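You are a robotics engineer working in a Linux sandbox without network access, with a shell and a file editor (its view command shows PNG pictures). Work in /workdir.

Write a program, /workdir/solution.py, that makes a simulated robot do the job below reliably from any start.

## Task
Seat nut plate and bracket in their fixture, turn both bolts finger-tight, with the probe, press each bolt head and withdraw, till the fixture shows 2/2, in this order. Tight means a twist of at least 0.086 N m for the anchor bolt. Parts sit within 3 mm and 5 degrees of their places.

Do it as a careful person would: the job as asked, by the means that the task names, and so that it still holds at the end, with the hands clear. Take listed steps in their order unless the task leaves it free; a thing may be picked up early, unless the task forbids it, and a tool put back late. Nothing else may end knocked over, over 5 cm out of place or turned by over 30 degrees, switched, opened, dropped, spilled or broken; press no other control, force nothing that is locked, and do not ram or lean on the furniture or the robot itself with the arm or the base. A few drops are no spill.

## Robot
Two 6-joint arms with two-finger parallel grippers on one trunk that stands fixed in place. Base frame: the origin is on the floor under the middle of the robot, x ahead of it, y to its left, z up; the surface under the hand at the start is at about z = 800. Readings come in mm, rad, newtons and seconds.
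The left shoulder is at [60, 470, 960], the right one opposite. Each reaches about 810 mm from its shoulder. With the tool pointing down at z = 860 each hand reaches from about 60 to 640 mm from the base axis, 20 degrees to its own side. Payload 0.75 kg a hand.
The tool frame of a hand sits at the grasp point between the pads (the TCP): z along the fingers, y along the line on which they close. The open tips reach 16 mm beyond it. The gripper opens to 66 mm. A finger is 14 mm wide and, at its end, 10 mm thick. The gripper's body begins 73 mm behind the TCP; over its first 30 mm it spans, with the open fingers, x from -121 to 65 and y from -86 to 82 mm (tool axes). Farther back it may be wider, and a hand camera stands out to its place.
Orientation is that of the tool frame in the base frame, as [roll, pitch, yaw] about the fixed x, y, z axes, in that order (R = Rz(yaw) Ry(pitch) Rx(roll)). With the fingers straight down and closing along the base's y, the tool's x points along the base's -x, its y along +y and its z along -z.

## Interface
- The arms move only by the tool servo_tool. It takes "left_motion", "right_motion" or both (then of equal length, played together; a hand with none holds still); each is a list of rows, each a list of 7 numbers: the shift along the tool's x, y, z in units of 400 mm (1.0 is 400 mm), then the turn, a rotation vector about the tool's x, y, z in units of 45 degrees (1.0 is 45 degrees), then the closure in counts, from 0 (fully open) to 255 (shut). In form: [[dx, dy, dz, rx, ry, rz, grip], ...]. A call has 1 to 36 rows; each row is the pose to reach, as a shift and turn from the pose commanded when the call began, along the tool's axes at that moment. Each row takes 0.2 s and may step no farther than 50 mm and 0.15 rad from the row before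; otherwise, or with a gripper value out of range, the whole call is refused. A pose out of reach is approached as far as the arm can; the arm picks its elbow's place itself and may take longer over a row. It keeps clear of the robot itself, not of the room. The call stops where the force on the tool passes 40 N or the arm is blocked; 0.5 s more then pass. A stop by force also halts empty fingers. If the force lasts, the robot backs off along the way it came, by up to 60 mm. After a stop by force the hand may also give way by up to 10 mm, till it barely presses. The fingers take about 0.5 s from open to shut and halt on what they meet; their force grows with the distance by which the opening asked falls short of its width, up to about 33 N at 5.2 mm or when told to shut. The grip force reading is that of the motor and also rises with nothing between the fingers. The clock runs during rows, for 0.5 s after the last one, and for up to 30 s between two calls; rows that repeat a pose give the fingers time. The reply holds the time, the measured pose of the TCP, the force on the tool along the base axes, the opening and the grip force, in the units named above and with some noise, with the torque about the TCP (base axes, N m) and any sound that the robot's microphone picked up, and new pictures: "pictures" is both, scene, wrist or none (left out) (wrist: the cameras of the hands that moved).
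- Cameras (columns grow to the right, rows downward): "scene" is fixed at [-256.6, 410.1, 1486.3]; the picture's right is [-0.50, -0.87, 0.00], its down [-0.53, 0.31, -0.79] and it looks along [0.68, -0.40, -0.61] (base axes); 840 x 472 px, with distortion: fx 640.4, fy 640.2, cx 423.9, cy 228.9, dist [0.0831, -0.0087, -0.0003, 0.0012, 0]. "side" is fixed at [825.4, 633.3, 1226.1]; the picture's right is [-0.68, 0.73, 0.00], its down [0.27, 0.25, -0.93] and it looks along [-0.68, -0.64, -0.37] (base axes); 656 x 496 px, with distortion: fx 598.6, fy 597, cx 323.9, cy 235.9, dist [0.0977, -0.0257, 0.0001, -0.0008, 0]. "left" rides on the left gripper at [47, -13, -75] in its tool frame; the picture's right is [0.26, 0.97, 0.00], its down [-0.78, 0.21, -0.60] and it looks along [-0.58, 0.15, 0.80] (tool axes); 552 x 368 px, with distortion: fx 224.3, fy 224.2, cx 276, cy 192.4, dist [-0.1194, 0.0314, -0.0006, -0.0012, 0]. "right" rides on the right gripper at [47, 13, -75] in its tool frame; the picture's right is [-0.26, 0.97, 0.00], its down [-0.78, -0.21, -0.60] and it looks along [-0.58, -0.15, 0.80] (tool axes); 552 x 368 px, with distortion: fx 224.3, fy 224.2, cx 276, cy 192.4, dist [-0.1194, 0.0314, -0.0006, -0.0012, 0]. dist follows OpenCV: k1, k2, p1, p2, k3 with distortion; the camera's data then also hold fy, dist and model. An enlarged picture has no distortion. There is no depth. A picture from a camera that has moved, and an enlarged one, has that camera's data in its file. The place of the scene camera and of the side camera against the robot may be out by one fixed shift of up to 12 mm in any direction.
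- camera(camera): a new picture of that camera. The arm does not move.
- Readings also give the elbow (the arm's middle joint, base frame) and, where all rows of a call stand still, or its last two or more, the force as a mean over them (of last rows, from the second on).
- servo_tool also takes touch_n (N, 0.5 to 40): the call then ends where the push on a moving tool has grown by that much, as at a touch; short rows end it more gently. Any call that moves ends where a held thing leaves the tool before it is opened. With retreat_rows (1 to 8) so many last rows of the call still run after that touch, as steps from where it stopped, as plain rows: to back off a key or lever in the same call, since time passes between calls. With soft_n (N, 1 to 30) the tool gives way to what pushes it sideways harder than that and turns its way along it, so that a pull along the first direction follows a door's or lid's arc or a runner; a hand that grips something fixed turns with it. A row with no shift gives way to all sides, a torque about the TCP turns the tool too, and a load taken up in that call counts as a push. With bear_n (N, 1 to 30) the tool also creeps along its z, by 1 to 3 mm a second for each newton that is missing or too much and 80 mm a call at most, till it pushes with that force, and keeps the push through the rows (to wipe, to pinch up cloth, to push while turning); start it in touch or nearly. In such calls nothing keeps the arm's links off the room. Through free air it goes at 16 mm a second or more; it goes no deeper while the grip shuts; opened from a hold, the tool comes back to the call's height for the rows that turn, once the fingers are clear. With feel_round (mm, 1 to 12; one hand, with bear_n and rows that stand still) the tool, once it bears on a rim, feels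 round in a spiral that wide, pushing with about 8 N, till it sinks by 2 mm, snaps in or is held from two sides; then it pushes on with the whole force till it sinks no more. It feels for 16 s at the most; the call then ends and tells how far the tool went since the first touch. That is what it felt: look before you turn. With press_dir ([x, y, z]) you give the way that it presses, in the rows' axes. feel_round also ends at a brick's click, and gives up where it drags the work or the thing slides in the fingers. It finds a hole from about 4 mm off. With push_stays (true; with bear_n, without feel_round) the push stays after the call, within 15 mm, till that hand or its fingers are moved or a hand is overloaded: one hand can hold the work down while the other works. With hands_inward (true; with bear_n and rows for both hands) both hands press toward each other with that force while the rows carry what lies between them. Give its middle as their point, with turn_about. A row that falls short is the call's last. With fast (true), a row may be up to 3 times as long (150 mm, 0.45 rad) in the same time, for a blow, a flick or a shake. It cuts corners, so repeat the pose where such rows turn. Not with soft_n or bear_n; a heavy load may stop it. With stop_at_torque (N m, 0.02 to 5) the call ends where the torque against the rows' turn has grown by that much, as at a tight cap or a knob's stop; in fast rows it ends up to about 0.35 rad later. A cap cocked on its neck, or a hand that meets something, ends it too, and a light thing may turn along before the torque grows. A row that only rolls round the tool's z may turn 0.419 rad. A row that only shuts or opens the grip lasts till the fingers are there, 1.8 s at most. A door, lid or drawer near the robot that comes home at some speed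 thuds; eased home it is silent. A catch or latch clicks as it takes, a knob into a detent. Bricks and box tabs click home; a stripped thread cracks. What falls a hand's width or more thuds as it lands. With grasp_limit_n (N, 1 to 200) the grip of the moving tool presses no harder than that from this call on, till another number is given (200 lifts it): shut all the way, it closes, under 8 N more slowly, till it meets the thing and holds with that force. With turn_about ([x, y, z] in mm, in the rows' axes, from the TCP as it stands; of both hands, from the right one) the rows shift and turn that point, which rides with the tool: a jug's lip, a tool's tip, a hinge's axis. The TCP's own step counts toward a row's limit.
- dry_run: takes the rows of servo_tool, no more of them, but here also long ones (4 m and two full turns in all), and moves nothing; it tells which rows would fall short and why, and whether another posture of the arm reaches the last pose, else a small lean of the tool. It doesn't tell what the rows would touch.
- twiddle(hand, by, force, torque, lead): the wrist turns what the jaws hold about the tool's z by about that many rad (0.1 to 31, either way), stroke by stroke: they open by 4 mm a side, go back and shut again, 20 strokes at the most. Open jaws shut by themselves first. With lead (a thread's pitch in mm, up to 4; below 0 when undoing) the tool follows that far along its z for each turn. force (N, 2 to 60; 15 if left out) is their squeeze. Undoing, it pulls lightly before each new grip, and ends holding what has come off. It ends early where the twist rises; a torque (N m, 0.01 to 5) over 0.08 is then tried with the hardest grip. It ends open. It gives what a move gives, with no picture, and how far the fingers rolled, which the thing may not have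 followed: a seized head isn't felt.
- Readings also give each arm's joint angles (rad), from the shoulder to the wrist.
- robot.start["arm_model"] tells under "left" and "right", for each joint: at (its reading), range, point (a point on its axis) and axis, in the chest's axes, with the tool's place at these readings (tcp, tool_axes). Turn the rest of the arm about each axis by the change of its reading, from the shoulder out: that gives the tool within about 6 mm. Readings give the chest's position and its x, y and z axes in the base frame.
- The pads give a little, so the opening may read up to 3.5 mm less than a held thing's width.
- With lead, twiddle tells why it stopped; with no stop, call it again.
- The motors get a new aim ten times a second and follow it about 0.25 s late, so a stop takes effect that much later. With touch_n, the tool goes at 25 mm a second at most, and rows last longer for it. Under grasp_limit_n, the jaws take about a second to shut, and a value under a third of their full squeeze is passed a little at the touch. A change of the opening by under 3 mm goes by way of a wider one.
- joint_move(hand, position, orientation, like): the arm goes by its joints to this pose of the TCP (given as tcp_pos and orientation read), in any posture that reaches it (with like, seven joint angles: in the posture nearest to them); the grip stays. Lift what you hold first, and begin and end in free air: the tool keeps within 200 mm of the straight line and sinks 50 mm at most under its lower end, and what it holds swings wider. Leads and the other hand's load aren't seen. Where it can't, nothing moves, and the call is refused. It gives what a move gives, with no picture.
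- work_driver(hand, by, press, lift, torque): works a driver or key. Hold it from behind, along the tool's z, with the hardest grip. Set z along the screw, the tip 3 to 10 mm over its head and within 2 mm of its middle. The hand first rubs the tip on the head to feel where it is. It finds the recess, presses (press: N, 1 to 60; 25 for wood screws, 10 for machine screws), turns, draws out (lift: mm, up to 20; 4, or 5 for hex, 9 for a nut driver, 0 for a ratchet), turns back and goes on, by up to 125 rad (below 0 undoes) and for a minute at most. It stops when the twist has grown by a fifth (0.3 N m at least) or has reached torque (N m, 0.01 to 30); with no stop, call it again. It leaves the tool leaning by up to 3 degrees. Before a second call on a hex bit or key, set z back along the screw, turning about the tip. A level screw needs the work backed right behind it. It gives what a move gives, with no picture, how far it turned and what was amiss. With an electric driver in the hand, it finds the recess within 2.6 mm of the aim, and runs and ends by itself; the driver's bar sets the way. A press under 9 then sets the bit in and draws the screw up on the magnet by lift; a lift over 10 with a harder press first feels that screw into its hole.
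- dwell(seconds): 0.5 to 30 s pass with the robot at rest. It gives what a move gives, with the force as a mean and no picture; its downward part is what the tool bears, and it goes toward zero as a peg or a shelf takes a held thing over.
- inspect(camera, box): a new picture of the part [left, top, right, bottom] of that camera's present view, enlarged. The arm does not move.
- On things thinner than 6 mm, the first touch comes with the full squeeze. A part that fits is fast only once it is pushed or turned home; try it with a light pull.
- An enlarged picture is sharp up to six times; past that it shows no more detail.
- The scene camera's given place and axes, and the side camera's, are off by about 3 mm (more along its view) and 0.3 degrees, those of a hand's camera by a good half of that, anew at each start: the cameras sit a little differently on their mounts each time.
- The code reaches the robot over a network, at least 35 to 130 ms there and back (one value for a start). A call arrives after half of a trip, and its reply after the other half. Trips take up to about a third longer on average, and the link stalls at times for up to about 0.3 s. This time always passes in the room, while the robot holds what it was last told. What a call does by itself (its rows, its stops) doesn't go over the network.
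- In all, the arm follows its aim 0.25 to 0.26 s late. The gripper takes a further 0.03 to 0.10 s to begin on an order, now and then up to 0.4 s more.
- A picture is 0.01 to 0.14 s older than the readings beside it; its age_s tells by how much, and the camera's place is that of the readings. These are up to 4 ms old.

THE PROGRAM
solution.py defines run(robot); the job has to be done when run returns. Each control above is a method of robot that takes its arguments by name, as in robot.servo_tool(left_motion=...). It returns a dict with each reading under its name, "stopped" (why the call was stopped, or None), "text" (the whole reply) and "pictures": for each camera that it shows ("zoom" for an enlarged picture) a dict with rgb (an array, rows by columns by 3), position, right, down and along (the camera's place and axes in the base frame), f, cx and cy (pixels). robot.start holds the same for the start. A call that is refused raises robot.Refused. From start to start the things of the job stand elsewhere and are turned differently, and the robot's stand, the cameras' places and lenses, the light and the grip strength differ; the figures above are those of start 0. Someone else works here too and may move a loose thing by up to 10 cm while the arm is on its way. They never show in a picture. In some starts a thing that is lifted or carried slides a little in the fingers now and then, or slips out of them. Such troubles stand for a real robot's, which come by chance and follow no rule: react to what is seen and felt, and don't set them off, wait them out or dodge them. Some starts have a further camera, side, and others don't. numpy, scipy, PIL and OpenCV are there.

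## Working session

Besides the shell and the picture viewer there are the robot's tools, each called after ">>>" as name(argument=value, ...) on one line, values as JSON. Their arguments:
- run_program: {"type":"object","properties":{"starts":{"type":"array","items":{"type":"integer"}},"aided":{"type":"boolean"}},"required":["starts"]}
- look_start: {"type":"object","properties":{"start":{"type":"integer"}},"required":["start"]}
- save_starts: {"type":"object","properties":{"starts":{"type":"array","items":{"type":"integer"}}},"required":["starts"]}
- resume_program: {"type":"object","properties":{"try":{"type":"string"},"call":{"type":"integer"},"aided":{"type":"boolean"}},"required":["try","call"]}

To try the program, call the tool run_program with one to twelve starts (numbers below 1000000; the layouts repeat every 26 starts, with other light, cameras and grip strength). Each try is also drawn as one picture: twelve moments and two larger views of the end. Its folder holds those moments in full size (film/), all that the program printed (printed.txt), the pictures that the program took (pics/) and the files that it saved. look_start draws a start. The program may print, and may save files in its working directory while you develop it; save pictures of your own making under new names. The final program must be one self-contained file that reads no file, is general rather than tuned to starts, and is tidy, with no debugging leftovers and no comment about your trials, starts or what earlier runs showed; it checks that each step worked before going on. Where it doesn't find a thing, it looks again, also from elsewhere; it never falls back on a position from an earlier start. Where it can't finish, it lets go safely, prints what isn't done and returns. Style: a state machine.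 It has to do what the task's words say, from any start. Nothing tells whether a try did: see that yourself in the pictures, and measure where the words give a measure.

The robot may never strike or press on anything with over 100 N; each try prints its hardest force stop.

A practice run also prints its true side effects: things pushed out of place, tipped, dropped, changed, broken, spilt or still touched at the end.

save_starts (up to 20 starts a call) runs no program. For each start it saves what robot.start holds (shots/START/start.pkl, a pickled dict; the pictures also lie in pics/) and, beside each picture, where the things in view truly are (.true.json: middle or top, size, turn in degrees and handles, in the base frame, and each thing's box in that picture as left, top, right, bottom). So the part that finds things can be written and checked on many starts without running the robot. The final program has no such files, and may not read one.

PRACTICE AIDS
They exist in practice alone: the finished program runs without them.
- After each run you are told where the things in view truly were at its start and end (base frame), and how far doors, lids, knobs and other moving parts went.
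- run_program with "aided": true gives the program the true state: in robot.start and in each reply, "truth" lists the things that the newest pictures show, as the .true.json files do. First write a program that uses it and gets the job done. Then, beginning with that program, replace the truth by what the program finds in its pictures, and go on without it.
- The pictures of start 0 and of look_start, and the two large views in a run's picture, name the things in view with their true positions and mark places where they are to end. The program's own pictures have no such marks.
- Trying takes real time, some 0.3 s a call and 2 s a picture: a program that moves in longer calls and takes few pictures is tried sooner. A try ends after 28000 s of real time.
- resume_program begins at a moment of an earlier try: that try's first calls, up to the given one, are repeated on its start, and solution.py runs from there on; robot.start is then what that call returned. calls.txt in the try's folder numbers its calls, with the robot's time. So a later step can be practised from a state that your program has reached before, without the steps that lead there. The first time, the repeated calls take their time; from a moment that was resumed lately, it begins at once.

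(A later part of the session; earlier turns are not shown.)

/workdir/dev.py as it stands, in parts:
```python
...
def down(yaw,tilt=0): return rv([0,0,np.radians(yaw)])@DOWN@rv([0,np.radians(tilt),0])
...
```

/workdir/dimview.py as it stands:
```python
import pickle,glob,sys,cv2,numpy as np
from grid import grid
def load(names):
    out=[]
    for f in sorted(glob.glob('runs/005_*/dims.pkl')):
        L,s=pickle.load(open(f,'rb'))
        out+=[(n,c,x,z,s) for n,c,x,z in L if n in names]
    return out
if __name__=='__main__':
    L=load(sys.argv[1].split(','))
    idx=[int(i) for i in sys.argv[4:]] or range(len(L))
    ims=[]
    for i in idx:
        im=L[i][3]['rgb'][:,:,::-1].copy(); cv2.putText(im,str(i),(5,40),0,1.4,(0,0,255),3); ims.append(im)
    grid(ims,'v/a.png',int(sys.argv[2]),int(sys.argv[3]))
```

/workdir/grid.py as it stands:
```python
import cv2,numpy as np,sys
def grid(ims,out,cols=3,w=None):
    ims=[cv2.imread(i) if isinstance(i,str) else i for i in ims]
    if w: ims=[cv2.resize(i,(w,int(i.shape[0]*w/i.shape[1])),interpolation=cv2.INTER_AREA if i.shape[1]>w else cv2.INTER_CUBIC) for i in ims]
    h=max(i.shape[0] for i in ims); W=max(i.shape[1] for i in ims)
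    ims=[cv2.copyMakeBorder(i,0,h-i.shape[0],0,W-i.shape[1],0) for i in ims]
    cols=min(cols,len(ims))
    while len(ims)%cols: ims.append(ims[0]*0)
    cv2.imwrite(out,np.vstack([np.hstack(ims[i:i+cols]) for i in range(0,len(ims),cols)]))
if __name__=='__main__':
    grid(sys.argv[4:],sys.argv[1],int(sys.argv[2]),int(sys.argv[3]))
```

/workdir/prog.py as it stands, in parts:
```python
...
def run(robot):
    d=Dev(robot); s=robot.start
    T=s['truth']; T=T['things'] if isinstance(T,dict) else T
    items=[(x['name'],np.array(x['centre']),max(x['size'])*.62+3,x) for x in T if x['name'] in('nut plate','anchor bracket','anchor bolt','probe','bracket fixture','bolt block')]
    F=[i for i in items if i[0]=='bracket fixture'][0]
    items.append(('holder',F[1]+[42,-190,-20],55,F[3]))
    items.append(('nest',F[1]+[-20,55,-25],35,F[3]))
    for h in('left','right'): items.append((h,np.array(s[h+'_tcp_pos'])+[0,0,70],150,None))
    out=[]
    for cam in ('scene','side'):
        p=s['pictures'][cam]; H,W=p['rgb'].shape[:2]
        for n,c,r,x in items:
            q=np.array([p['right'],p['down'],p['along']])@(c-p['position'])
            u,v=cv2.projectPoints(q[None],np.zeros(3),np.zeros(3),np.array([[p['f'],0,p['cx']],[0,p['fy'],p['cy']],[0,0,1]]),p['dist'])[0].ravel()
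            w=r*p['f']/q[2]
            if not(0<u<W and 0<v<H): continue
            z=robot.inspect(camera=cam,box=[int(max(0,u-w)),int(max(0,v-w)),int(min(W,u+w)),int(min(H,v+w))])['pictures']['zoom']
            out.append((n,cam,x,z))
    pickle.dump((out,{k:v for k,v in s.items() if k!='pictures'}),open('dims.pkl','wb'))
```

View /workdir/v/b.png

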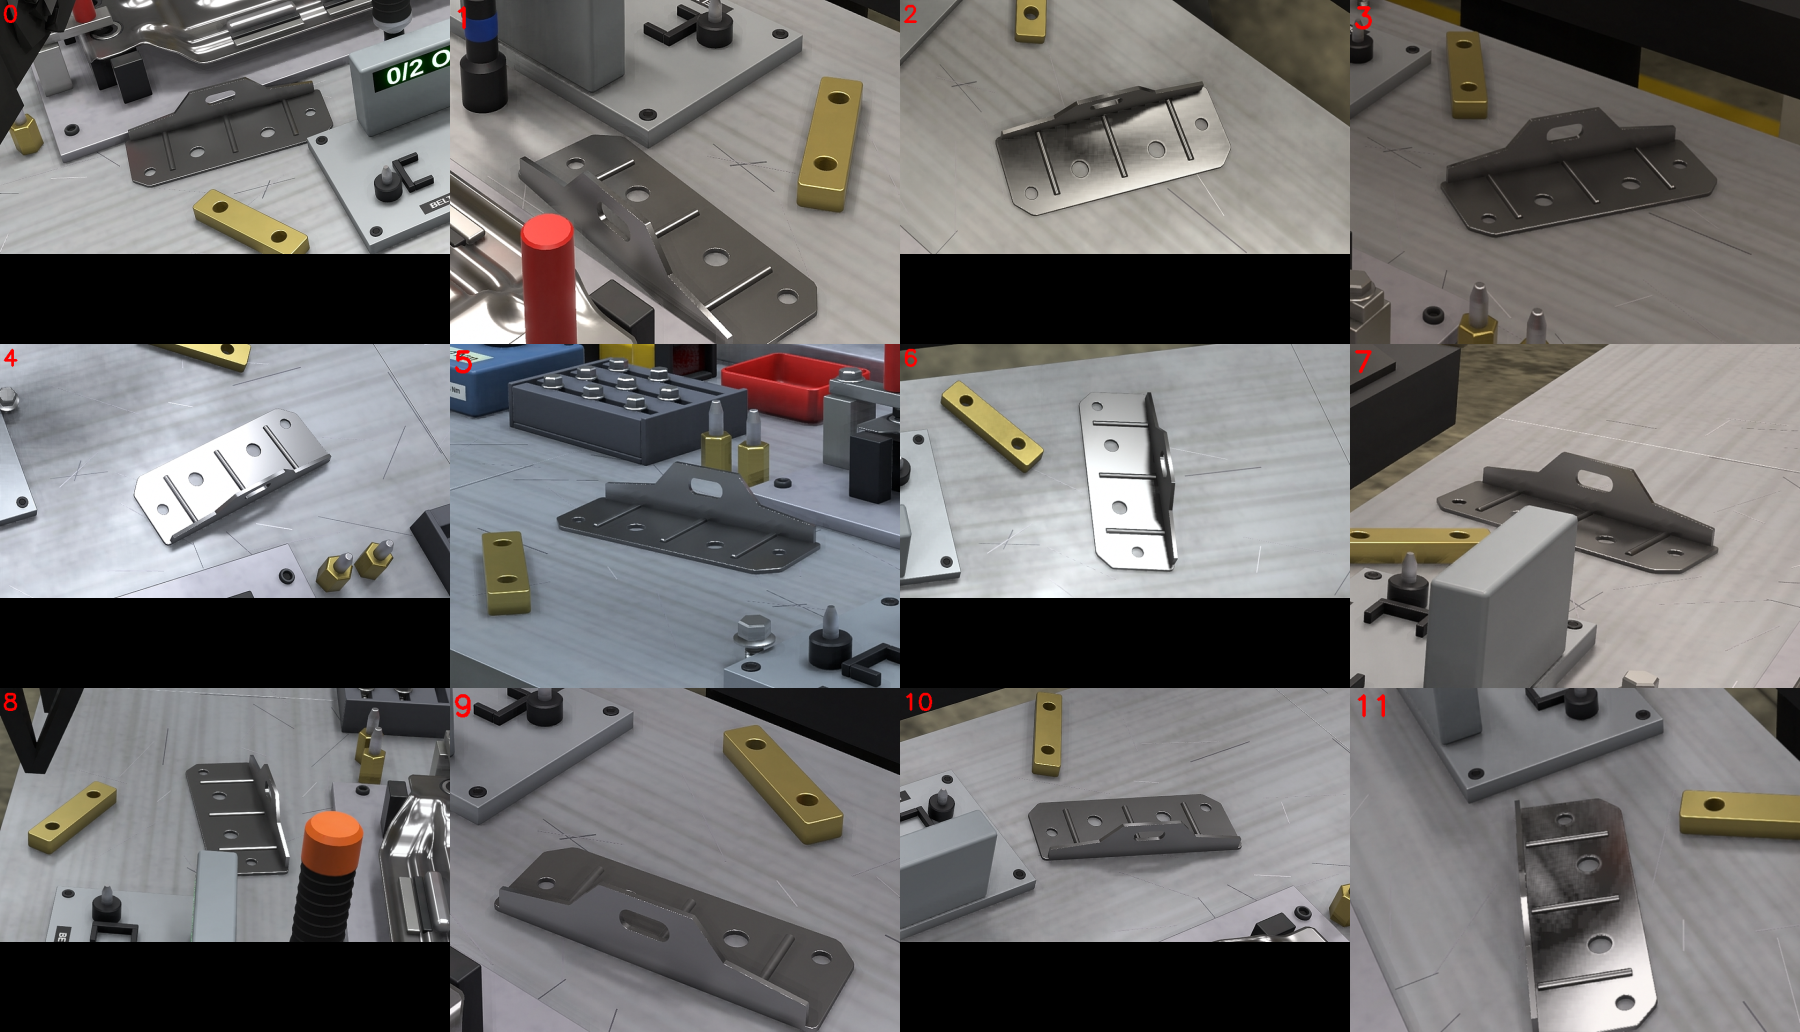

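View /workdir/v/a.png

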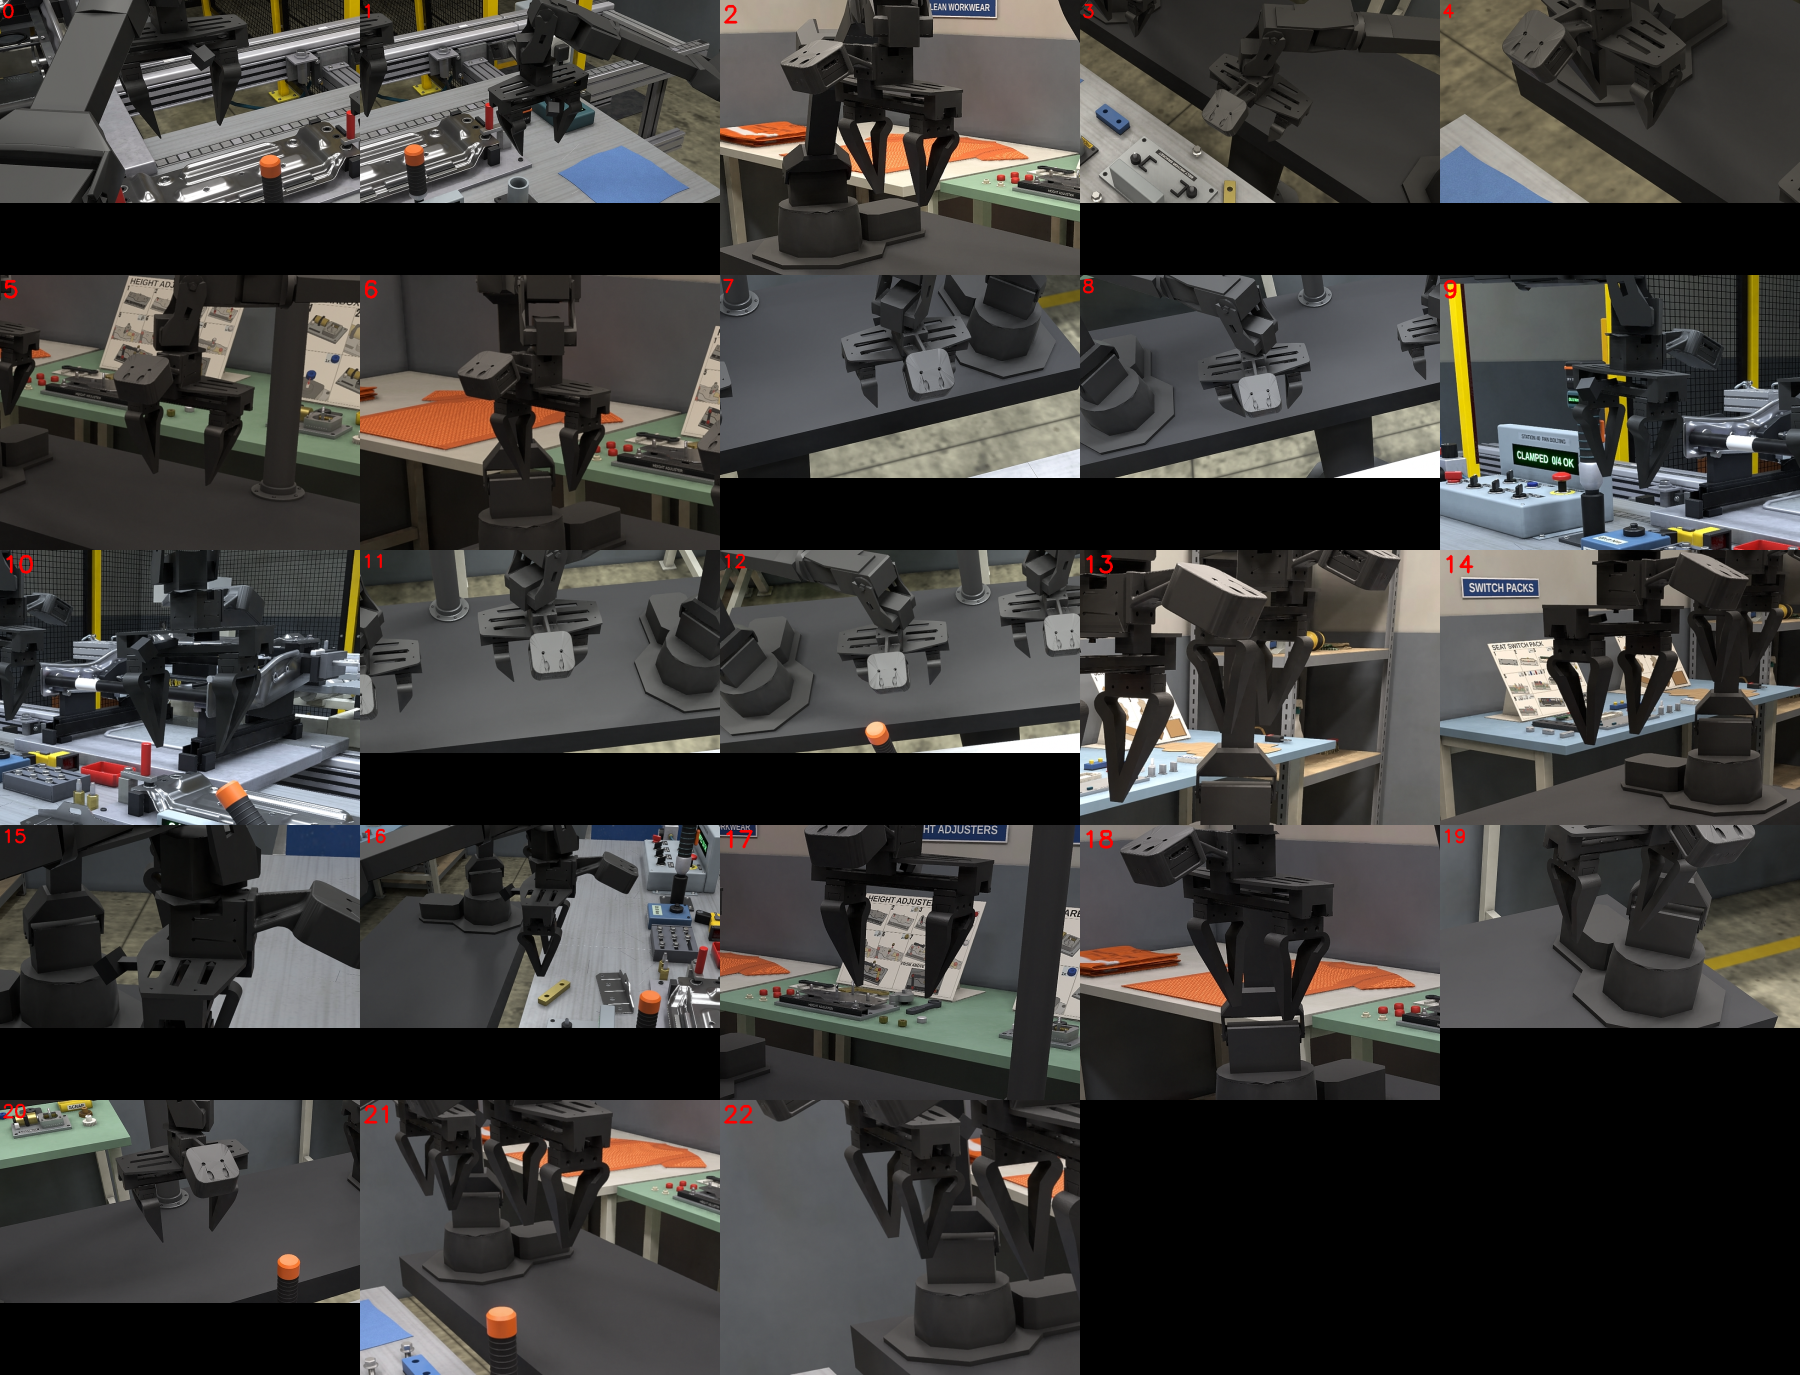

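```bash
mkdir -p /workdir/src; cd /workdir; cat > src/a_geometry.py <<'E'
import itertools

import cv2
import numpy as np
from scipy.spatial import ConvexHull
from scipy.spatial.transform import Rotation

DEG = np.pi / 180
X, Y, Z = np.eye(3)


# ---------------------------------------------------------------- geometry (mm, rad, 4 x 4 poses)

def shift(*xyz):
    pose = np.eye(4)
    pose[:3, 3] = np.ravel(xyz)
    return pose


def turn(vector):
    pose = np.eye(4)
    pose[:3, :3] = cv2.Rodrigues(np.asarray(vector, float))[0]
    return pose


def frame(origin, x, y, z):
    pose = shift(origin)
    pose[:3, :3] = np.column_stack([x, y, z])
    return pose


def inverse(pose):
    back = np.eye(4)
    back[:3, :3] = pose[:3, :3].T
    back[:3, 3] = -pose[:3, :3].T @ pose[:3, 3]
    return back


def carry(pose, points):
    return np.asarray(points, float) @ pose[:3, :3].T + pose[:3, 3]


def unit(v):
    return v / np.maximum(np.linalg.norm(v, axis=-1, keepdims=True), 1e-9)


def length(v):
    return float(np.linalg.norm(v))


def rotation_vector(pose):
    return Rotation.from_matrix(pose[:3, :3]).as_rotvec()


def nudged(pose, twist):
    """The pose, shifted by twist[:3] and turned about its own origin by twist[3:], both in the outer axes."""
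    moved = turn(twist[3:]) @ pose
    moved[:3, 3] = pose[:3, 3] + twist[:3]
    return moved


def twist_between(start, end):
    return np.r_[end[:3, 3] - start[:3, 3], rotation_vector(end @ inverse(start))]


def cross_matrix(v):
    return np.array([[0, -v[2], v[1]], [v[2], 0, -v[0]], [-v[1], v[0], 0]])


def lever(arm):
    """Maps a twist about one point to the same motion about a point that lies `arm` from it."""
    matrix = np.eye(6)
    matrix[:3, 3:] = -cross_matrix(arm)
    return matrix


def spread(mm, degrees, axes=np.eye(4)):
    """The covariance of a twist, from its standard deviations along and about the axes of a pose."""
    sigma = np.r_[np.broadcast_to(mm, 3), np.broadcast_to(degrees, 3) * DEG]
    scaled = np.kron(np.eye(2), axes[:3, :3]) * sigma
    return scaled @ scaled.T


def wrapped(angle, period=2 * np.pi):
    return (angle + period / 2) % period - period / 2
E
cat > src/b_shapes.py <<'E'


# ---------------------------------------------------------------- shapes made of convex solids

class Solid:
    """A convex solid. A dark one is darker than what surrounds it; a flat mark has no sides."""

    def __init__(self, corners, dark=False, mark=False, creases=True):
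        self.corners = np.asarray(corners, float)
        self.dark, self.mark, self.creases = dark, mark, creases
        self.hull = ConvexHull(self.corners)
        self.planes = np.unique(self.hull.equations.round(5), axis=0)

    def distance(self, points):
        """A lower bound of each point's distance from the solid; below 0 inside it."""
        return (points @ self.planes[:, :3].T + self.planes[:, 3]).max(axis=1)

    def hides(self, eye, points, margin=-0.15):
        at_eye = self.planes[:, :3] @ eye + self.planes[:, 3] - margin
        at_point = points @ self.planes[:, :3].T + self.planes[:, 3] - margin
        with np.errstate(divide='ignore', invalid='ignore'):
            share = at_eye / (at_eye - at_point)
        enters = np.where((at_eye > 0) & (at_point <= 0), share, 0).max(axis=1)
        leaves = np.where((at_eye <= 0) & (at_point > 0), share, 1).min(axis=1)
        return (enters < leaves) & ~((at_eye > 0) & (at_point > 0)).any(axis=1)

    def edge_samples(self, step):
        """Rows of point, tangent, the two faces' normals, length, is a crease, is dark."""
        rows, normals = [], self.hull.equations[:, :3]
        for face, others in enumerate(self.hull.neighbors):
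            for other in others[others > face]:
                bend = normals[face] @ normals[other]
                a, b = self.corners[np.intersect1d(self.hull.simplices[face], self.hull.simplices[other])]
                if bend > 0.9998 or length(b - a) < 0.3:
                    continue
                count = max(1, round(length(b - a) / step))
                for share in (np.arange(count) + 0.5) / count:
                    rows.append(np.r_[a + share * (b - a), unit(b - a), normals[face], normals[other],
                                      length(b - a) / count, self.creases and bend < 0.8, self.dark])
        return np.array(rows)


def box(x, y, z, **kind):
    return Solid(list(itertools.product(sorted(x), sorted(y), sorted(z))), **kind)


def prism(outline, z, **kind):
    return Solid([(x, y, level) for x, y in outline for level in z], **kind)


def lathe(profile, at=(0, 0), sides=28, **kind):
    """A solid of revolution from (radius, height) pairs."""
    angles = np.arange(sides) * 2 * np.pi / sides
    return Solid([(at[0] + r * np.cos(a), at[1] + r * np.sin(a), z) for r, z in profile for a in angles], **kind)


def disc(radius, z, at=(0, 0), **kind):
    return lathe([(radius, z - 0.05), (radius, z + 0.05)], at, sides=16, mark=True, **kind)


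def rounded(half_x, half_y, radius):
    arc = np.linspace(0, np.pi / 2, 4)
    return [(sx * (half_x - radius + radius * np.cos(a)), sy * (half_y - radius + radius * np.sin(a)))
            for sx in (-1, 1) for sy in (-1, 1) for a in arc]


class Shape:
    """A rigid thing, with samples along those of its edges that a camera may see."""

    def __init__(self, solids, step):
        self.solids = [solid for solid in solids if not solid.mark]
        self.corners = np.vstack([solid.corners for solid in self.solids])
        self.middle = (self.corners.min(axis=0) + self.corners.max(axis=0)) / 2
        kept = []
        for solid in solids:
            rows = solid.edge_samples(step)
            point, first, second = rows[:, :3], rows[:, 6:9], rows[:, 9:12]
            others = [other for other in self.solids if other is not solid]
            if solid.mark:
                rows = rows[~self.covers(others, point + 0.3 * (first + second))]
            elif others:
                a, b, both = (self.covers(others, point + 0.2 * v) for v in (first - second, second - first, first + second))
                rows = rows[~((a | b) & ~both | a & b)]
            kept.append(rows)
        self.edges = np.vstack(kept)

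    @staticmethod
    def covers(solids, points):
        return np.any([solid.distance(points) < 0 for solid in solids], axis=0)

    def hides(self, eye, points, margin=-0.15):
        return np.any([solid.hides(eye, points, margin) for solid in self.solids], axis=0)

    def distance(self, points):
        return np.min([solid.distance(points) for solid in self.solids], axis=0)

    def visible_edges(self, eye):
        """Points, tangents, outward directions, lengths and darkness of the edges that face the eye."""
        edges = self.edges
        sight = eye - edges[:, :3]
        first, second = (edges[:, 6:9] * sight).sum(axis=1) > 0, (edges[:, 9:12] * sight).sum(axis=1) > 0
        outline = first != second
        keep = outline | first & second & (edges[:, 13] > 0)
        keep[keep] = ~self.hides(eye, edges[keep, :3])
        edges = edges[keep]
        return edges[:, :3], edges[:, 3:6], edges[:, 6:9] + edges[:, 9:12], edges[:, 12], edges[:, 14] * outline[keep]
E
cat > src/d_view.py <<'E'


# ---------------------------------------------------------------- pictures and fitting shapes to them

class Fit:
    """A pose found in a picture, how much of the shape's outline supports it, and how well it is pinned down."""

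    def __init__(self, pose, support=0.0, seen=0.0, information=np.zeros((6, 6))):
        self.pose, self.support, self.seen, self.information = pose, support, seen, information


class View:
    """An undistorted picture, its camera's pose, and what is known to block its sight."""

    def __init__(self, picture, camera=None, blockers=()):
        self.rgb = np.ascontiguousarray(picture['rgb'])
        self.f, self.centre = picture['f'], np.array([picture['cx'], picture['cy']])
        self.size = np.array(self.rgb.shape[1::-1])
        self.camera = self.given_camera(picture) if camera is None else camera
        self.blockers = list(blockers)
        self._slopes, self._responses = {}, {}

    @staticmethod
    def given_camera(picture):
        camera = frame(picture['position'], picture['right'], picture['down'], picture['along'])
        return shift(camera[:3, 3]) @ turn(rotation_vector(camera))

    @property
    def eye(self):
        return self.camera[:3, 3]

    def project(self, points):
        local = carry(inverse(self.camera), points)
        return self.centre + self.f * local[..., :2] / np.maximum(local[..., 2:], 1e-3)

    def ray(self, pixel):
        flat = (np.asarray(pixel, float) - self.centre) / self.f
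        return np.concatenate([flat, np.ones_like(flat[..., :1])], axis=-1) @ self.camera[:3, :3].T

    def on_level(self, pixel, z):
        ray = self.ray(pixel)
        return self.eye + ray * (z - self.eye[2]) / ray[..., 2:]

    def scale(self, point):
        """Pixels to the millimetre at a point."""
        return self.f / max((point - self.eye) @ self.camera[:3, 2], 10.0)

    def shows(self, points, border=2):
        points = np.atleast_2d(points)
        pixels = self.project(points)
        shown = ((pixels > border) & (pixels < self.size - 1 - border)).all(axis=1)
        for shape, pose, margin in self.blockers:
            back = inverse(pose)
            shown[shown] = ~shape.hides(carry(back, self.eye), carry(back, points[shown]), margin)
        return shown

    def outline(self, shape, pose):
        """The shape's visible edge samples: points, pixels, outward normals, weights, darkness; and their share."""
        points, tangents, outward, lengths, dark = shape.visible_edges(carry(inverse(pose), self.eye))
        points, tangents, outward = carry(pose, points), tangents @ pose[:3, :3].T, outward @ pose[:3, :3].T
        pixels = self.project(points)
        along = self.project(points + 0.1 * tangents) - pixels
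        normals = unit(along[:, ::-1] * [1, -1])
        normals *= np.where(((self.project(points + 0.1 * outward) - pixels) * normals).sum(axis=1) < 0, -1, 1)[:, None]
        weights = lengths * np.linalg.norm(np.cross(tangents, unit(points - self.eye)), axis=1)
        shown = self.shows(points)
        return (points[shown], pixels[shown], normals[shown], weights[shown], dark[shown],
                weights[shown].sum() / max(weights.sum(), 1e-9))

    def slopes(self, blur):
        if blur not in self._slopes:
            smooth = cv2.GaussianBlur(np.sqrt(self.rgb.astype(np.float32) + 12) * 22, (0, 0), blur)
            self._slopes[blur] = [cv2.Scharr(smooth, cv2.CV_32F, *order, scale=(blur + 0.6) / 32) for order in ((1, 0), (0, 1))]
        return self._slopes[blur]

    @staticmethod
    def edge_strength(dx, dy, nx, ny):
        """How strongly the colour changes across a direction and not along it, and whether it gets lighter."""
        across, along = dx * nx + dy * ny, dx * ny - dy * nx
        strength = np.sqrt((across ** 2).mean(axis=-1)) - np.sqrt((along ** 2).mean(axis=-1))
        return np.maximum(strength, 0), across.sum(axis=-1) > 0

    def responses(self, shrink):
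        """Edge maps for 16 signed directions, on a picture made smaller by `shrink`."""
        if shrink not in self._responses:
            dx, dy = (slope[::shrink, ::shrink] for slope in self.slopes(max(0.8, 0.5 * shrink)))
            rising, falling = [], []
            for angle in np.arange(8) * np.pi / 8:
                strength, lighter = self.edge_strength(dx, dy, np.float32(np.cos(angle)), np.float32(np.sin(angle)))
                strength = strength ** 2 / (strength ** 2 + 20)
                for maps, side in ((rising, lighter), (falling, ~lighter)):
                    wide = cv2.dilate(strength * side, np.ones((3, 3), np.uint8))
                    maps.append(0.5 * (wide + strength * side))
            self._responses[shrink] = rising + falling
        return self._responses[shrink]

    def search(self, shape, poses, reach, grain, level=False):
        """Tries each pose at every shift in the picture of up to `reach` mm; gives the best of each, best first."""
        scale = self.scale(carry(poses[0], shape.middle))
        shrink = int(np.clip(round(grain * scale), 1, 8))
        radius = int(min(reach * scale, self.size.max()) / shrink) + 1
        signed = [np.pad(m, radius + 1) for m in self.responses(shrink)]
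        either = [np.maximum(a, b) for a, b in zip(signed[:8], signed[8:])] * 2
        found, width = [], 2 * radius + 1
        for pose in poses:
            _, pixels, normals, weights, dark, share = self.outline(shape, pose)
            if len(pixels) < 8:
                continue
            total = np.zeros((width, width), np.float32)
            bins = np.round(np.arctan2(normals[:, 1], normals[:, 0]) * 8 / np.pi).astype(int) % 16
            for (u, v), index, weight, is_dark in zip(np.round(pixels / shrink).astype(int) + 1, bins, weights, dark):
                total += (signed if is_dark else either)[index][v:v + width, u:u + width] * np.float32(weight)
            _, best, _, place = cv2.minMaxLoc(total)
            middle = carry(pose, shape.middle)
            pixel = self.project(middle) + (np.array(place) - radius) * shrink
            moved = self.on_level(pixel, middle[2]) if level else self.eye + unit(self.ray(pixel)) * length(middle - self.eye)
            found.append(Fit(shift(moved - middle) @ pose, best / weights.sum(), share))
        return sorted(found, key=lambda fit: -fit.support)

    def edges_near(self, pixels, normals, dark, reach):
        """The edges within `reach` pixels of each sample, along its normal: their offsets and strengths."""
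        blur = 0.8 if reach < 8 else 1.3
        steps = np.arange(-np.ceil(reach) - 1, np.ceil(reach) + 1.5)
        grid = (pixels[:, None] + normals[:, None] * steps[:, None]).astype(np.float32)
        dx, dy = (cv2.remap(slope, grid, None, cv2.INTER_LINEAR) for slope in self.slopes(blur))
        strength, lighter = self.edge_strength(dx, dy, normals[:, 0, None, None], normals[:, 1, None, None])
        strength = strength * (lighter | (dark[:, None] == 0))
        before, here, after = strength[:, :-2], strength[:, 1:-1], strength[:, 2:]
        offsets = steps[1:-1] + 0.5 * (after - before) / np.maximum(2 * here - before - after, 1e-6)
        peak = (here >= before) & (here > after)
        return np.where(peak, offsets, 0), np.where(peak, here, 0)

    def refine(self, shape, pose, expected, doubt, reach=2.5):
        """Pulls a pose onto the edges within `reach` mm, held to the expected pose as far as its covariance says."""
        scale = self.scale(carry(pose, shape.middle))
        prior, tight = np.linalg.inv(doubt), max(0.8, 0.2 * scale)
        for width in np.geomspace(max(reach * scale / 1.5, tight), tight, 5):
            points, pixels, normals, weights, dark, share = self.outline(shape, pose)
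            if len(points) < 8:
                return Fit(pose)
            offsets, strengths = self.edges_near(pixels, normals, dark, 2.5 * width)
            sure = strengths ** 2 / (strengths ** 2 + 12)
            local = carry(inverse(self.camera), points)
            pull = np.c_[normals, -(normals * local[:, :2]).sum(axis=1) / local[:, 2]] * self.f / local[:, 2:]
            pull = pull @ self.camera[:3, :3].T
            jacobian = np.c_[pull, np.cross(points - pose[:3, 3], pull)]
            twist, error = np.zeros(6), twist_between(expected, pose)
            for _ in range(5):
                near = np.exp(-0.5 * ((offsets - (jacobian @ twist)[:, None]) / width) ** 2)
                votes = sure * (strengths + 10) / 20 * near
                trust = votes.sum(axis=1) / (votes.sum(axis=1) + 0.15)
                target = (votes * offsets).sum(axis=1) / (votes.sum(axis=1) + 1e-9)
                weight = trust * weights / weights.sum() * 60 * share / width ** 2
                information = jacobian.T @ (jacobian * weight[:, None])
                twist = np.linalg.solve(information + prior, jacobian.T @ (weight * target) - prior @ error)
            pose = nudged(pose, twist)
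        near = np.exp(-0.5 * ((offsets - (jacobian @ twist)[:, None]) / (1.3 * width)) ** 2)
        return Fit(pose, float((sure * near).max(axis=1) @ weights / weights.sum()), share, information)
E
cat > tools.py <<'E'
import glob,pickle
def src(*names):
    return ''.join(open(f).read() for f in sorted(glob.glob('/workdir/src/*.py')) if not names or f.split('/')[-1][0] in names)
from grid import grid
import cv2,numpy as np
def draw(view,items,k=1.0,text=None):
    im=cv2.resize(view.rgb[:,:,::-1],None,fx=k,fy=k,interpolation=cv2.INTER_CUBIC)
    for n,(shape,pose) in enumerate(items):
        _,px,nr,w,dark,_=view.outline(shape,pose)
        for p,d in zip(px,dark):
            cv2.circle(im,tuple(np.round(((p+.5)*k-.5)*16).astype(int).tolist()),14,[(0,0,255),(0,200,0),(255,0,255),(255,128,0)][n%4],-1,cv2.LINE_AA,4)
    if text: cv2.putText(im,text,(5,22),0,.7,(0,0,0),4); cv2.putText(im,text,(5,22),0,.7,(0,255,255),1)
    return im
def rect(view,pose,xr,yr,k=5,gridmm=10):
    xs=np.arange(xr[0],xr[1],1/k); ys=np.arange(yr[1],yr[0],-1/k)
    P=np.stack([*np.meshgrid(xs,ys),np.zeros((len(ys),len(xs)))],-1)@pose[:3,:3].T+pose[:3,3]
    im=cv2.remap(view.rgb[:,:,::-1],view.project(P).astype(np.float32),None,cv2.INTER_CUBIC)
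    o=im.copy()
    for x in range(int(np.ceil(xr[0]/gridmm))*gridmm,int(xr[1]),gridmm):
        u=int(round((x-xr[0])*k)); cv2.line(o,(u,0),(u,9999),(0,0,255),1); cv2.putText(im,str(x),(u+2,12),0,.4,(255,0,0),1);cv2.putText(o,str(x),(u+2,12),0,.4,(255,0,0),1)
    for y in range(int(np.ceil(yr[0]/gridmm))*gridmm,int(yr[1]),gridmm):
        v=int(round((yr[1]-y)*k)); cv2.line(o,(0,v),(9999,v),(0,0,255),1); cv2.putText(im,str(y),(2,v-2),0,.4,(255,0,0),1);cv2.putText(o,str(y),(2,v-2),0,.4,(255,0,0),1)
    return cv2.addWeighted(im,.65,o,.35,0)
E
cat > m2.py <<'E'
from tools import *
exec(src('a','b','d'))
from dimview import load
F=Shape([box((-67.5,67.5),(-105,105),(0,12))],3)
L=load(['bracket fixture']); ims=[]
for i,(n,c,x,z,s) in enumerate(L):
    v=View(z); T=shift(x['centre'][0],x['centre'][1],800)
    f=v.search(F,[T],25,1.0)[0]; f=v.refine(F,f.pose,f.pose,spread(3,.3)); print(i,c,f.support,f.pose[:3,3]-T[:3,3])
    if i in(4,6): ims.append(rect(v,f.pose@shift(0,0,12)@turn(-Z*np.pi/2),(-110,110),(-75,75),4))
B=Shape([prism([(-31,-75),(-21,-85),(31,-85),(31,85),(-21,85),(-31,75)],(0,3))],3)
L=load(['anchor bracket'])
for i,(n,c,x,z,s) in enumerate(L):
    v=View(z); T=shift(x['centre'][0],x['centre'][1],800)@turn(Z*(x['yaw']+90)*DEG)
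    f=v.search(B,[T],25,1.0)[0]; f=v.refine(B,f.pose,f.pose,spread(3,.3)); print(i,c,f.support,f.pose[:3,3]-T[:3,3])
    if i in(6,2): ims.append(rect(v,f.pose@shift(0,0,3)@turn(-Z*np.pi/2),(-90,90),(-36,40),5))
    if i in(5,9): ims.append(rect(v,f.pose@shift(28 if i==5 else 31,0,0)@frame((0,0,0),-Y,Z,-X),(-90,90),(-5,45),5))
cv2.imwrite('v/a.png',np.vstack([np.hstack([cv2.copyMakeBorder(a,0,0,0,900-a.shape[1],0) for a in p]) for p in (ims[:2],[ims[2],ims[4]],[ims[3],ims[5]])]))
E
python3 m2.py
```

```text
0 scene 0.6752091611208154 [ 6.23274539 -4.58720304 -2.38493324]
1 side 0.6711892503741863 [-0.66087926 -8.59305657  6.06959563]
2 scene 0.9355212832927645 [ 1.97529181 -6.54710856  3.24121429]
3 side 0.5664628310716103 [-9.24378869  0.18830867  3.746909  ]
4 scene 0.9114288726871398 [-4.36277119  5.99263899  3.35639604]
5 side 0.631003208436757 [ 3.41590215 -2.62766728  5.10639923]
6 scene 0.9468361019373901 [-4.08186516 -0.51661414  0.45975041]
7 side 0.6251340309023289 [-7.07703024  1.63126181  7.61048877]
8 scene 0.6906712800209064 [5.65915341 6.93183914 9.35149976]
9 side 0.6596604587692898 [-2.24937781 -5.47190755  4.99927631]
10 scene 0.8602842369424513 [2.45085207 3.63498031 4.50083908]
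11 side 0.6467770139786113 [-2.23719721 -0.21347223  3.49554213]
0 scene 0.6682312262839105 [ 4.95377503 -3.94516487 -0.79878681]
1 side 0.6213511706434363 [-0.50069952 -8.48668834  5.69656737]
2 scene 0.689959063445244 [ 2.01209911 -5.67534111 -0.9147376 ]
3 side 0.6229628479167146 [-7.99626431  0.36132458  4.19934002]
4 scene 0.7446655905598363 [-2.42028415  7.02178999  7.28954852]
5 side 0.7274298790384804 [5.79890323 0.16056369 3.98323347]
6 scene 0.6874510958155466 [-3.64778355  1.5332098   0.27955926]
7 side 0.5413056698688975 [-6.00942753  0.15297508  9.40835395]
8 scene 0.5309344055833429 [ 4.78803366  7.4983547  12.4549811 ]
9 side 0.6454213406413548 [-1.78992685 -2.79329855  7.1515423 ]
10 scene 0.7716596779294421 [2.6241106  5.58403187 4.42892998]
11 side 0.6453236603455109 [-0.75736158  2.23437422  5.979602  ]
```

View /workdir/v/a.png

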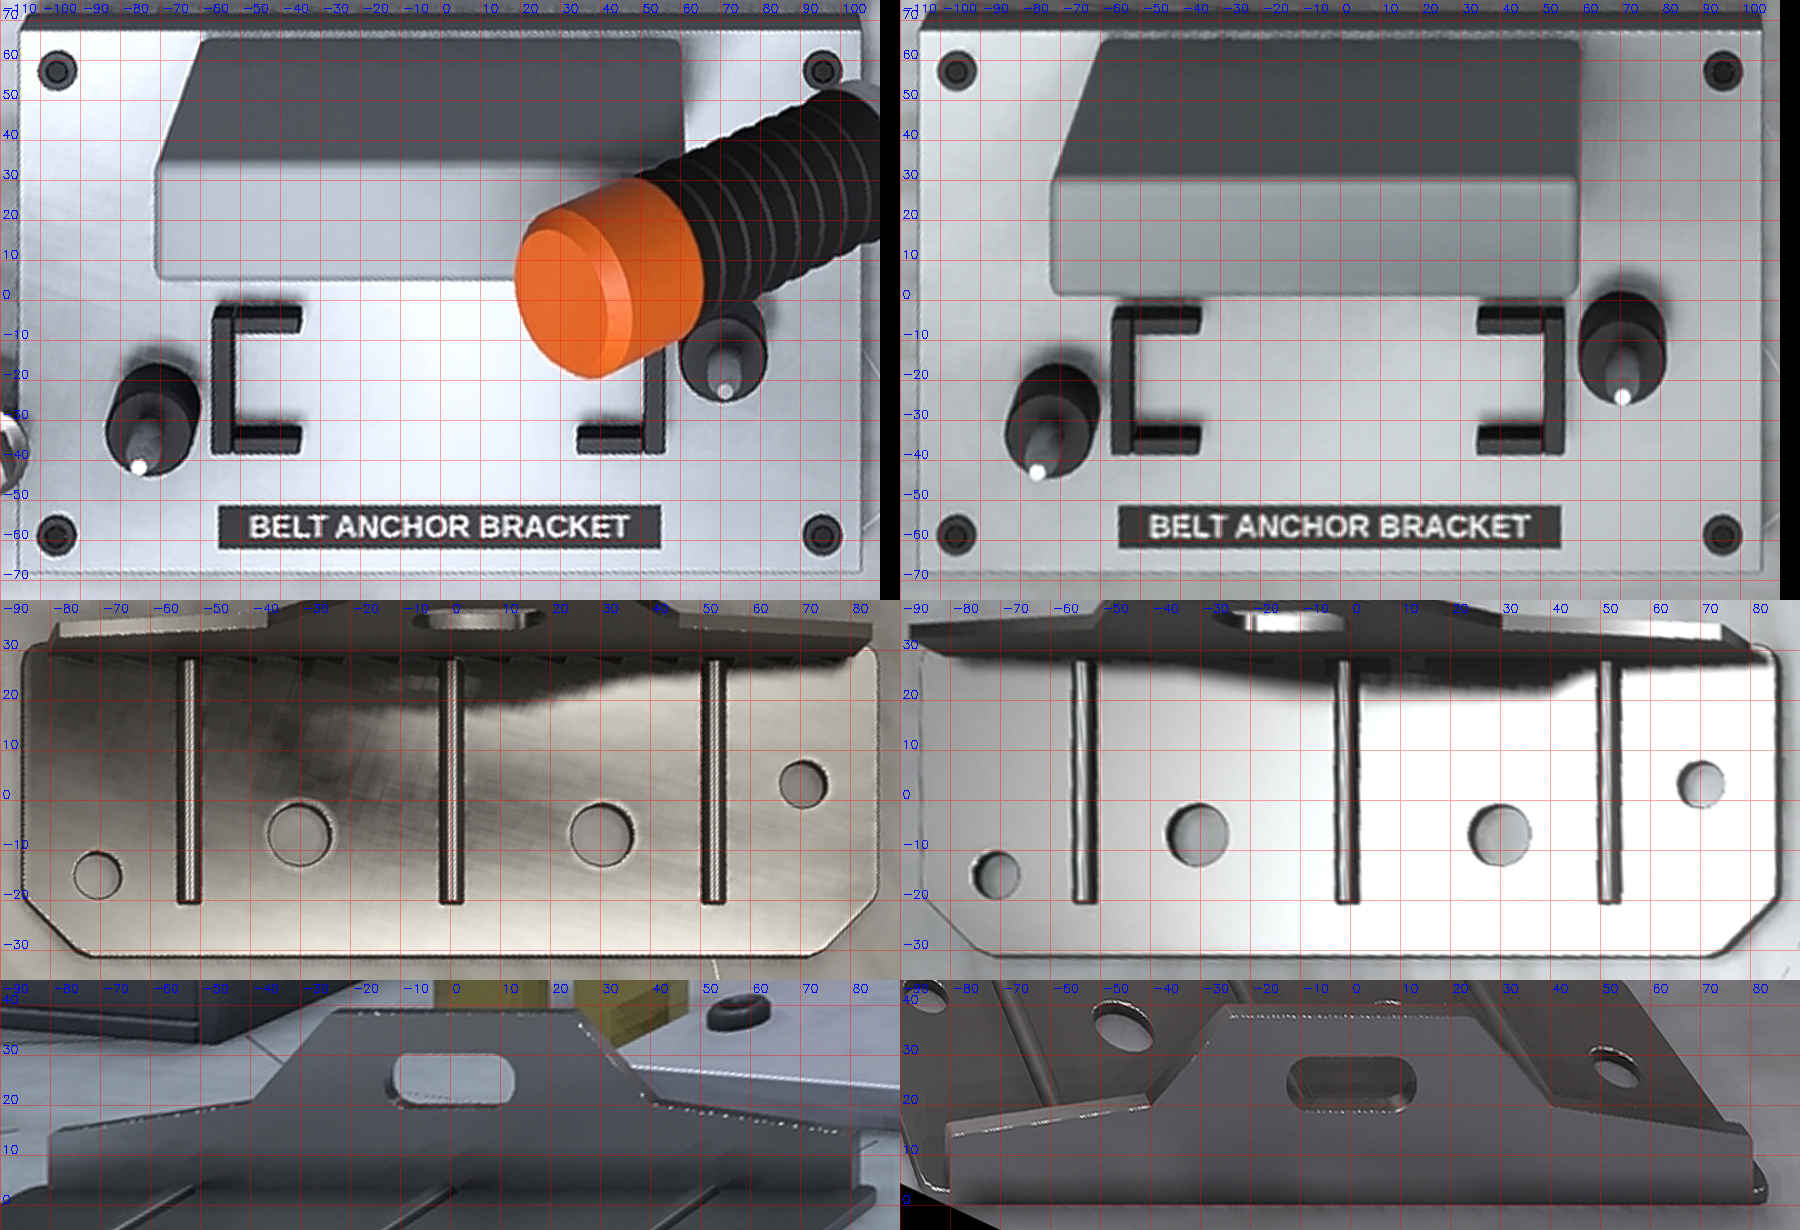

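```bash
cd /workdir; cat > dimfit.py <<'E'
from tools import *
exec(src('a','b','d'))
from dimview import load
from scipy.spatial import cKDTree
def dimfit(make,P,views,poses,doubt,fixed=(),iters=4,widths=(1.0,.7,.5,.35)):
    P=dict(P); keys=[k for k in P if k not in fixed]; exp=list(poses); poses=list(poses)
    for it in range(iters):
        S=make(**P); Sp=[make(**{**P,k:P[k]+.02}) for k in keys]
        H=np.eye(len(keys))*.3; g=np.zeros(len(keys)); sup=[]
        for i,v in enumerate(views):
            f=v.refine(S,poses[i],exp[i],doubt,2.5 if it==0 else 1.2); poses[i]=T=f.pose; sup.append(round(f.support,2))
            pts,px,nr,w,dark,_=v.outline(S,T); sc=v.scale(T[:3,3]); width=max(1,widths[min(it,3)]*sc)
            off,st=v.edges_near(px,nr,dark,2.5*width)
            votes=st**2/(st**2+12)*(st+10)/20*np.exp(-.5*(off/width)**2)
            tr=votes.sum(1)/(votes.sum(1)+.15); tg=(votes*off).sum(1)/(votes.sum(1)+1e-9)
            J=[]
            for s in Sp:
                q=carry(T,s.edges[:,:3]); d,j=cKDTree(q).query(pts)
                J.append(np.where(d<.06,((v.project(q[j])-px)*nr).sum(1)/.02,0))
            J=np.array(J).T
            K=np.array([((v.project(carry(nudged(T,e*1e-4)@inverse(T),pts))-px)*nr).sum(1)/1e-4 for e in np.eye(6)]).T
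            W=(tr*w/width**2*.2)[:,None]
            A=np.linalg.inv(K.T@(K*W)+np.linalg.inv(doubt)); Bm=J.T@(K*W)
            H+=J.T@(J*W)-Bm@A@Bm.T; g+=(J*W).T@tg-Bm@A@((K*W).T@tg-np.linalg.inv(doubt)@twist_between(exp[i],T))
        d=np.linalg.solve(H,g)
        for k,x in zip(keys,d): P[k]+=x*1.3
    print(sup); print(', '.join(f'{k}={P[k]:.2f}' for k in keys))
    return P,poses
def setup(names,S,posef,reach=22,yaws=(0,)):
    V=[];T=[]
    for n,c,x,z,s in load(names):
        p=posef(x)
        if p is None: continue
        v=View(z); f=v.search(S,[p@turn(Z*a*DEG) for a in yaws],reach,0.7)
        if f and f[0].support>.3: V.append(v);T.append(f[0].pose)
    return V,T
def show(V,S,T,idx,out,k=1,cols=3):
    grid([draw(V[i],[(S,T[i])],k,str(i)) for i in idx if i<len(V)],out,cols,600)
E
cat > m3.py <<'E'
from dimfit import *
def fixture(h=12,nx=-17.5,nl=50.8,nw=12.8,wt=4,et=5,al=35,nh=7,px1=-25.5,px2=-7.5,py=70,rr=11,rh=14,pr=4,p1=8,p2=16,tr=2,d0=37.5,d1=65.5,dy=60,dh=88,sx=57.5,sy=95,sr=5,sh=1,l0=-62,l1=-51,ly=55,sz0=58,sz1=80,sw=50,hx=67.5,hy=105):
    s=[box((-hx,hx),(-hy,hy),(0,h)),box((d0,d1),(-dy,dy),(h,dh)),box((l0,l1),(-ly,ly),(h-.05,h+.05),dark=True,mark=True),box((d0-.05,d0+.05),(-sw,sw),(sz0,sz1),dark=True,mark=True)]
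    for g,px in((1,px1),(-1,px2)):
        s+=[box((nx-nw-wt,nx+nw+wt),(g*nl,g*(nl+et)),(h,h+nh),dark=True,creases=False),lathe([(rr,h),(rr,h+rh)],(px,g*py),dark=True),lathe([(pr,h+rh),(pr,h+rh+p1),(tr,h+rh+p2)],(px,g*py),16)]
        for k in(1,-1):
            s+=[box((nx+k*nw,nx+k*(nw+wt)),(g*al,g*nl),(h,h+nh),dark=True,creases=False),lathe([(sr,h),(sr,h+sh)],(k*sx,g*sy),16,dark=True,creases=False)]
    return Shape(s,3)
import inspect
def defaults(f): return {k:float(v.default) for k,v in inspect.signature(f).parameters.items()}
if __name__=='__main__':
    V,T=setup(['bracket fixture','nest'],fixture(),lambda x:shift(x['centre'][0],x['centre'][1],800))
    P,T=dimfit(fixture,defaults(fixture),V,T,spread(6,.3),fixed=('hy','h'),iters=6)
    show(V,fixture(**P),T,[0,1,3,4,5,11],'v/a.png')
E
time python3 m3.py
```

```text
[0.76, 0.82, 0.7, 0.79, 0.85, 0.78, 0.69, 0.74, 0.8, 0.83, 0.72, 0.7, 0.86, 0.84, 0.69, 0.65, 0.73, 0.79, 0.72, 0.82, 0.82, 0.79, 0.71, 0.83]
nx=-17.87, nl=51.10, nw=12.95, wt=3.74, et=4.80, al=34.40, nh=6.78, px1=-25.91, px2=-7.91, py=70.20, rr=10.81, rh=13.28, pr=3.94, p1=10.92, p2=16.86, tr=1.80, d0=39.00, d1=65.79, dy=59.18, dh=86.77, sx=57.64, sy=95.27, sr=4.94, sh=0.97, l0=-61.40, l1=-50.50, ly=55.13, sz0=60.49, sz1=82.42, sw=49.98, hx=67.31
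real	1m11.600s
user	1m4.938s
sys	0m7.275s
```

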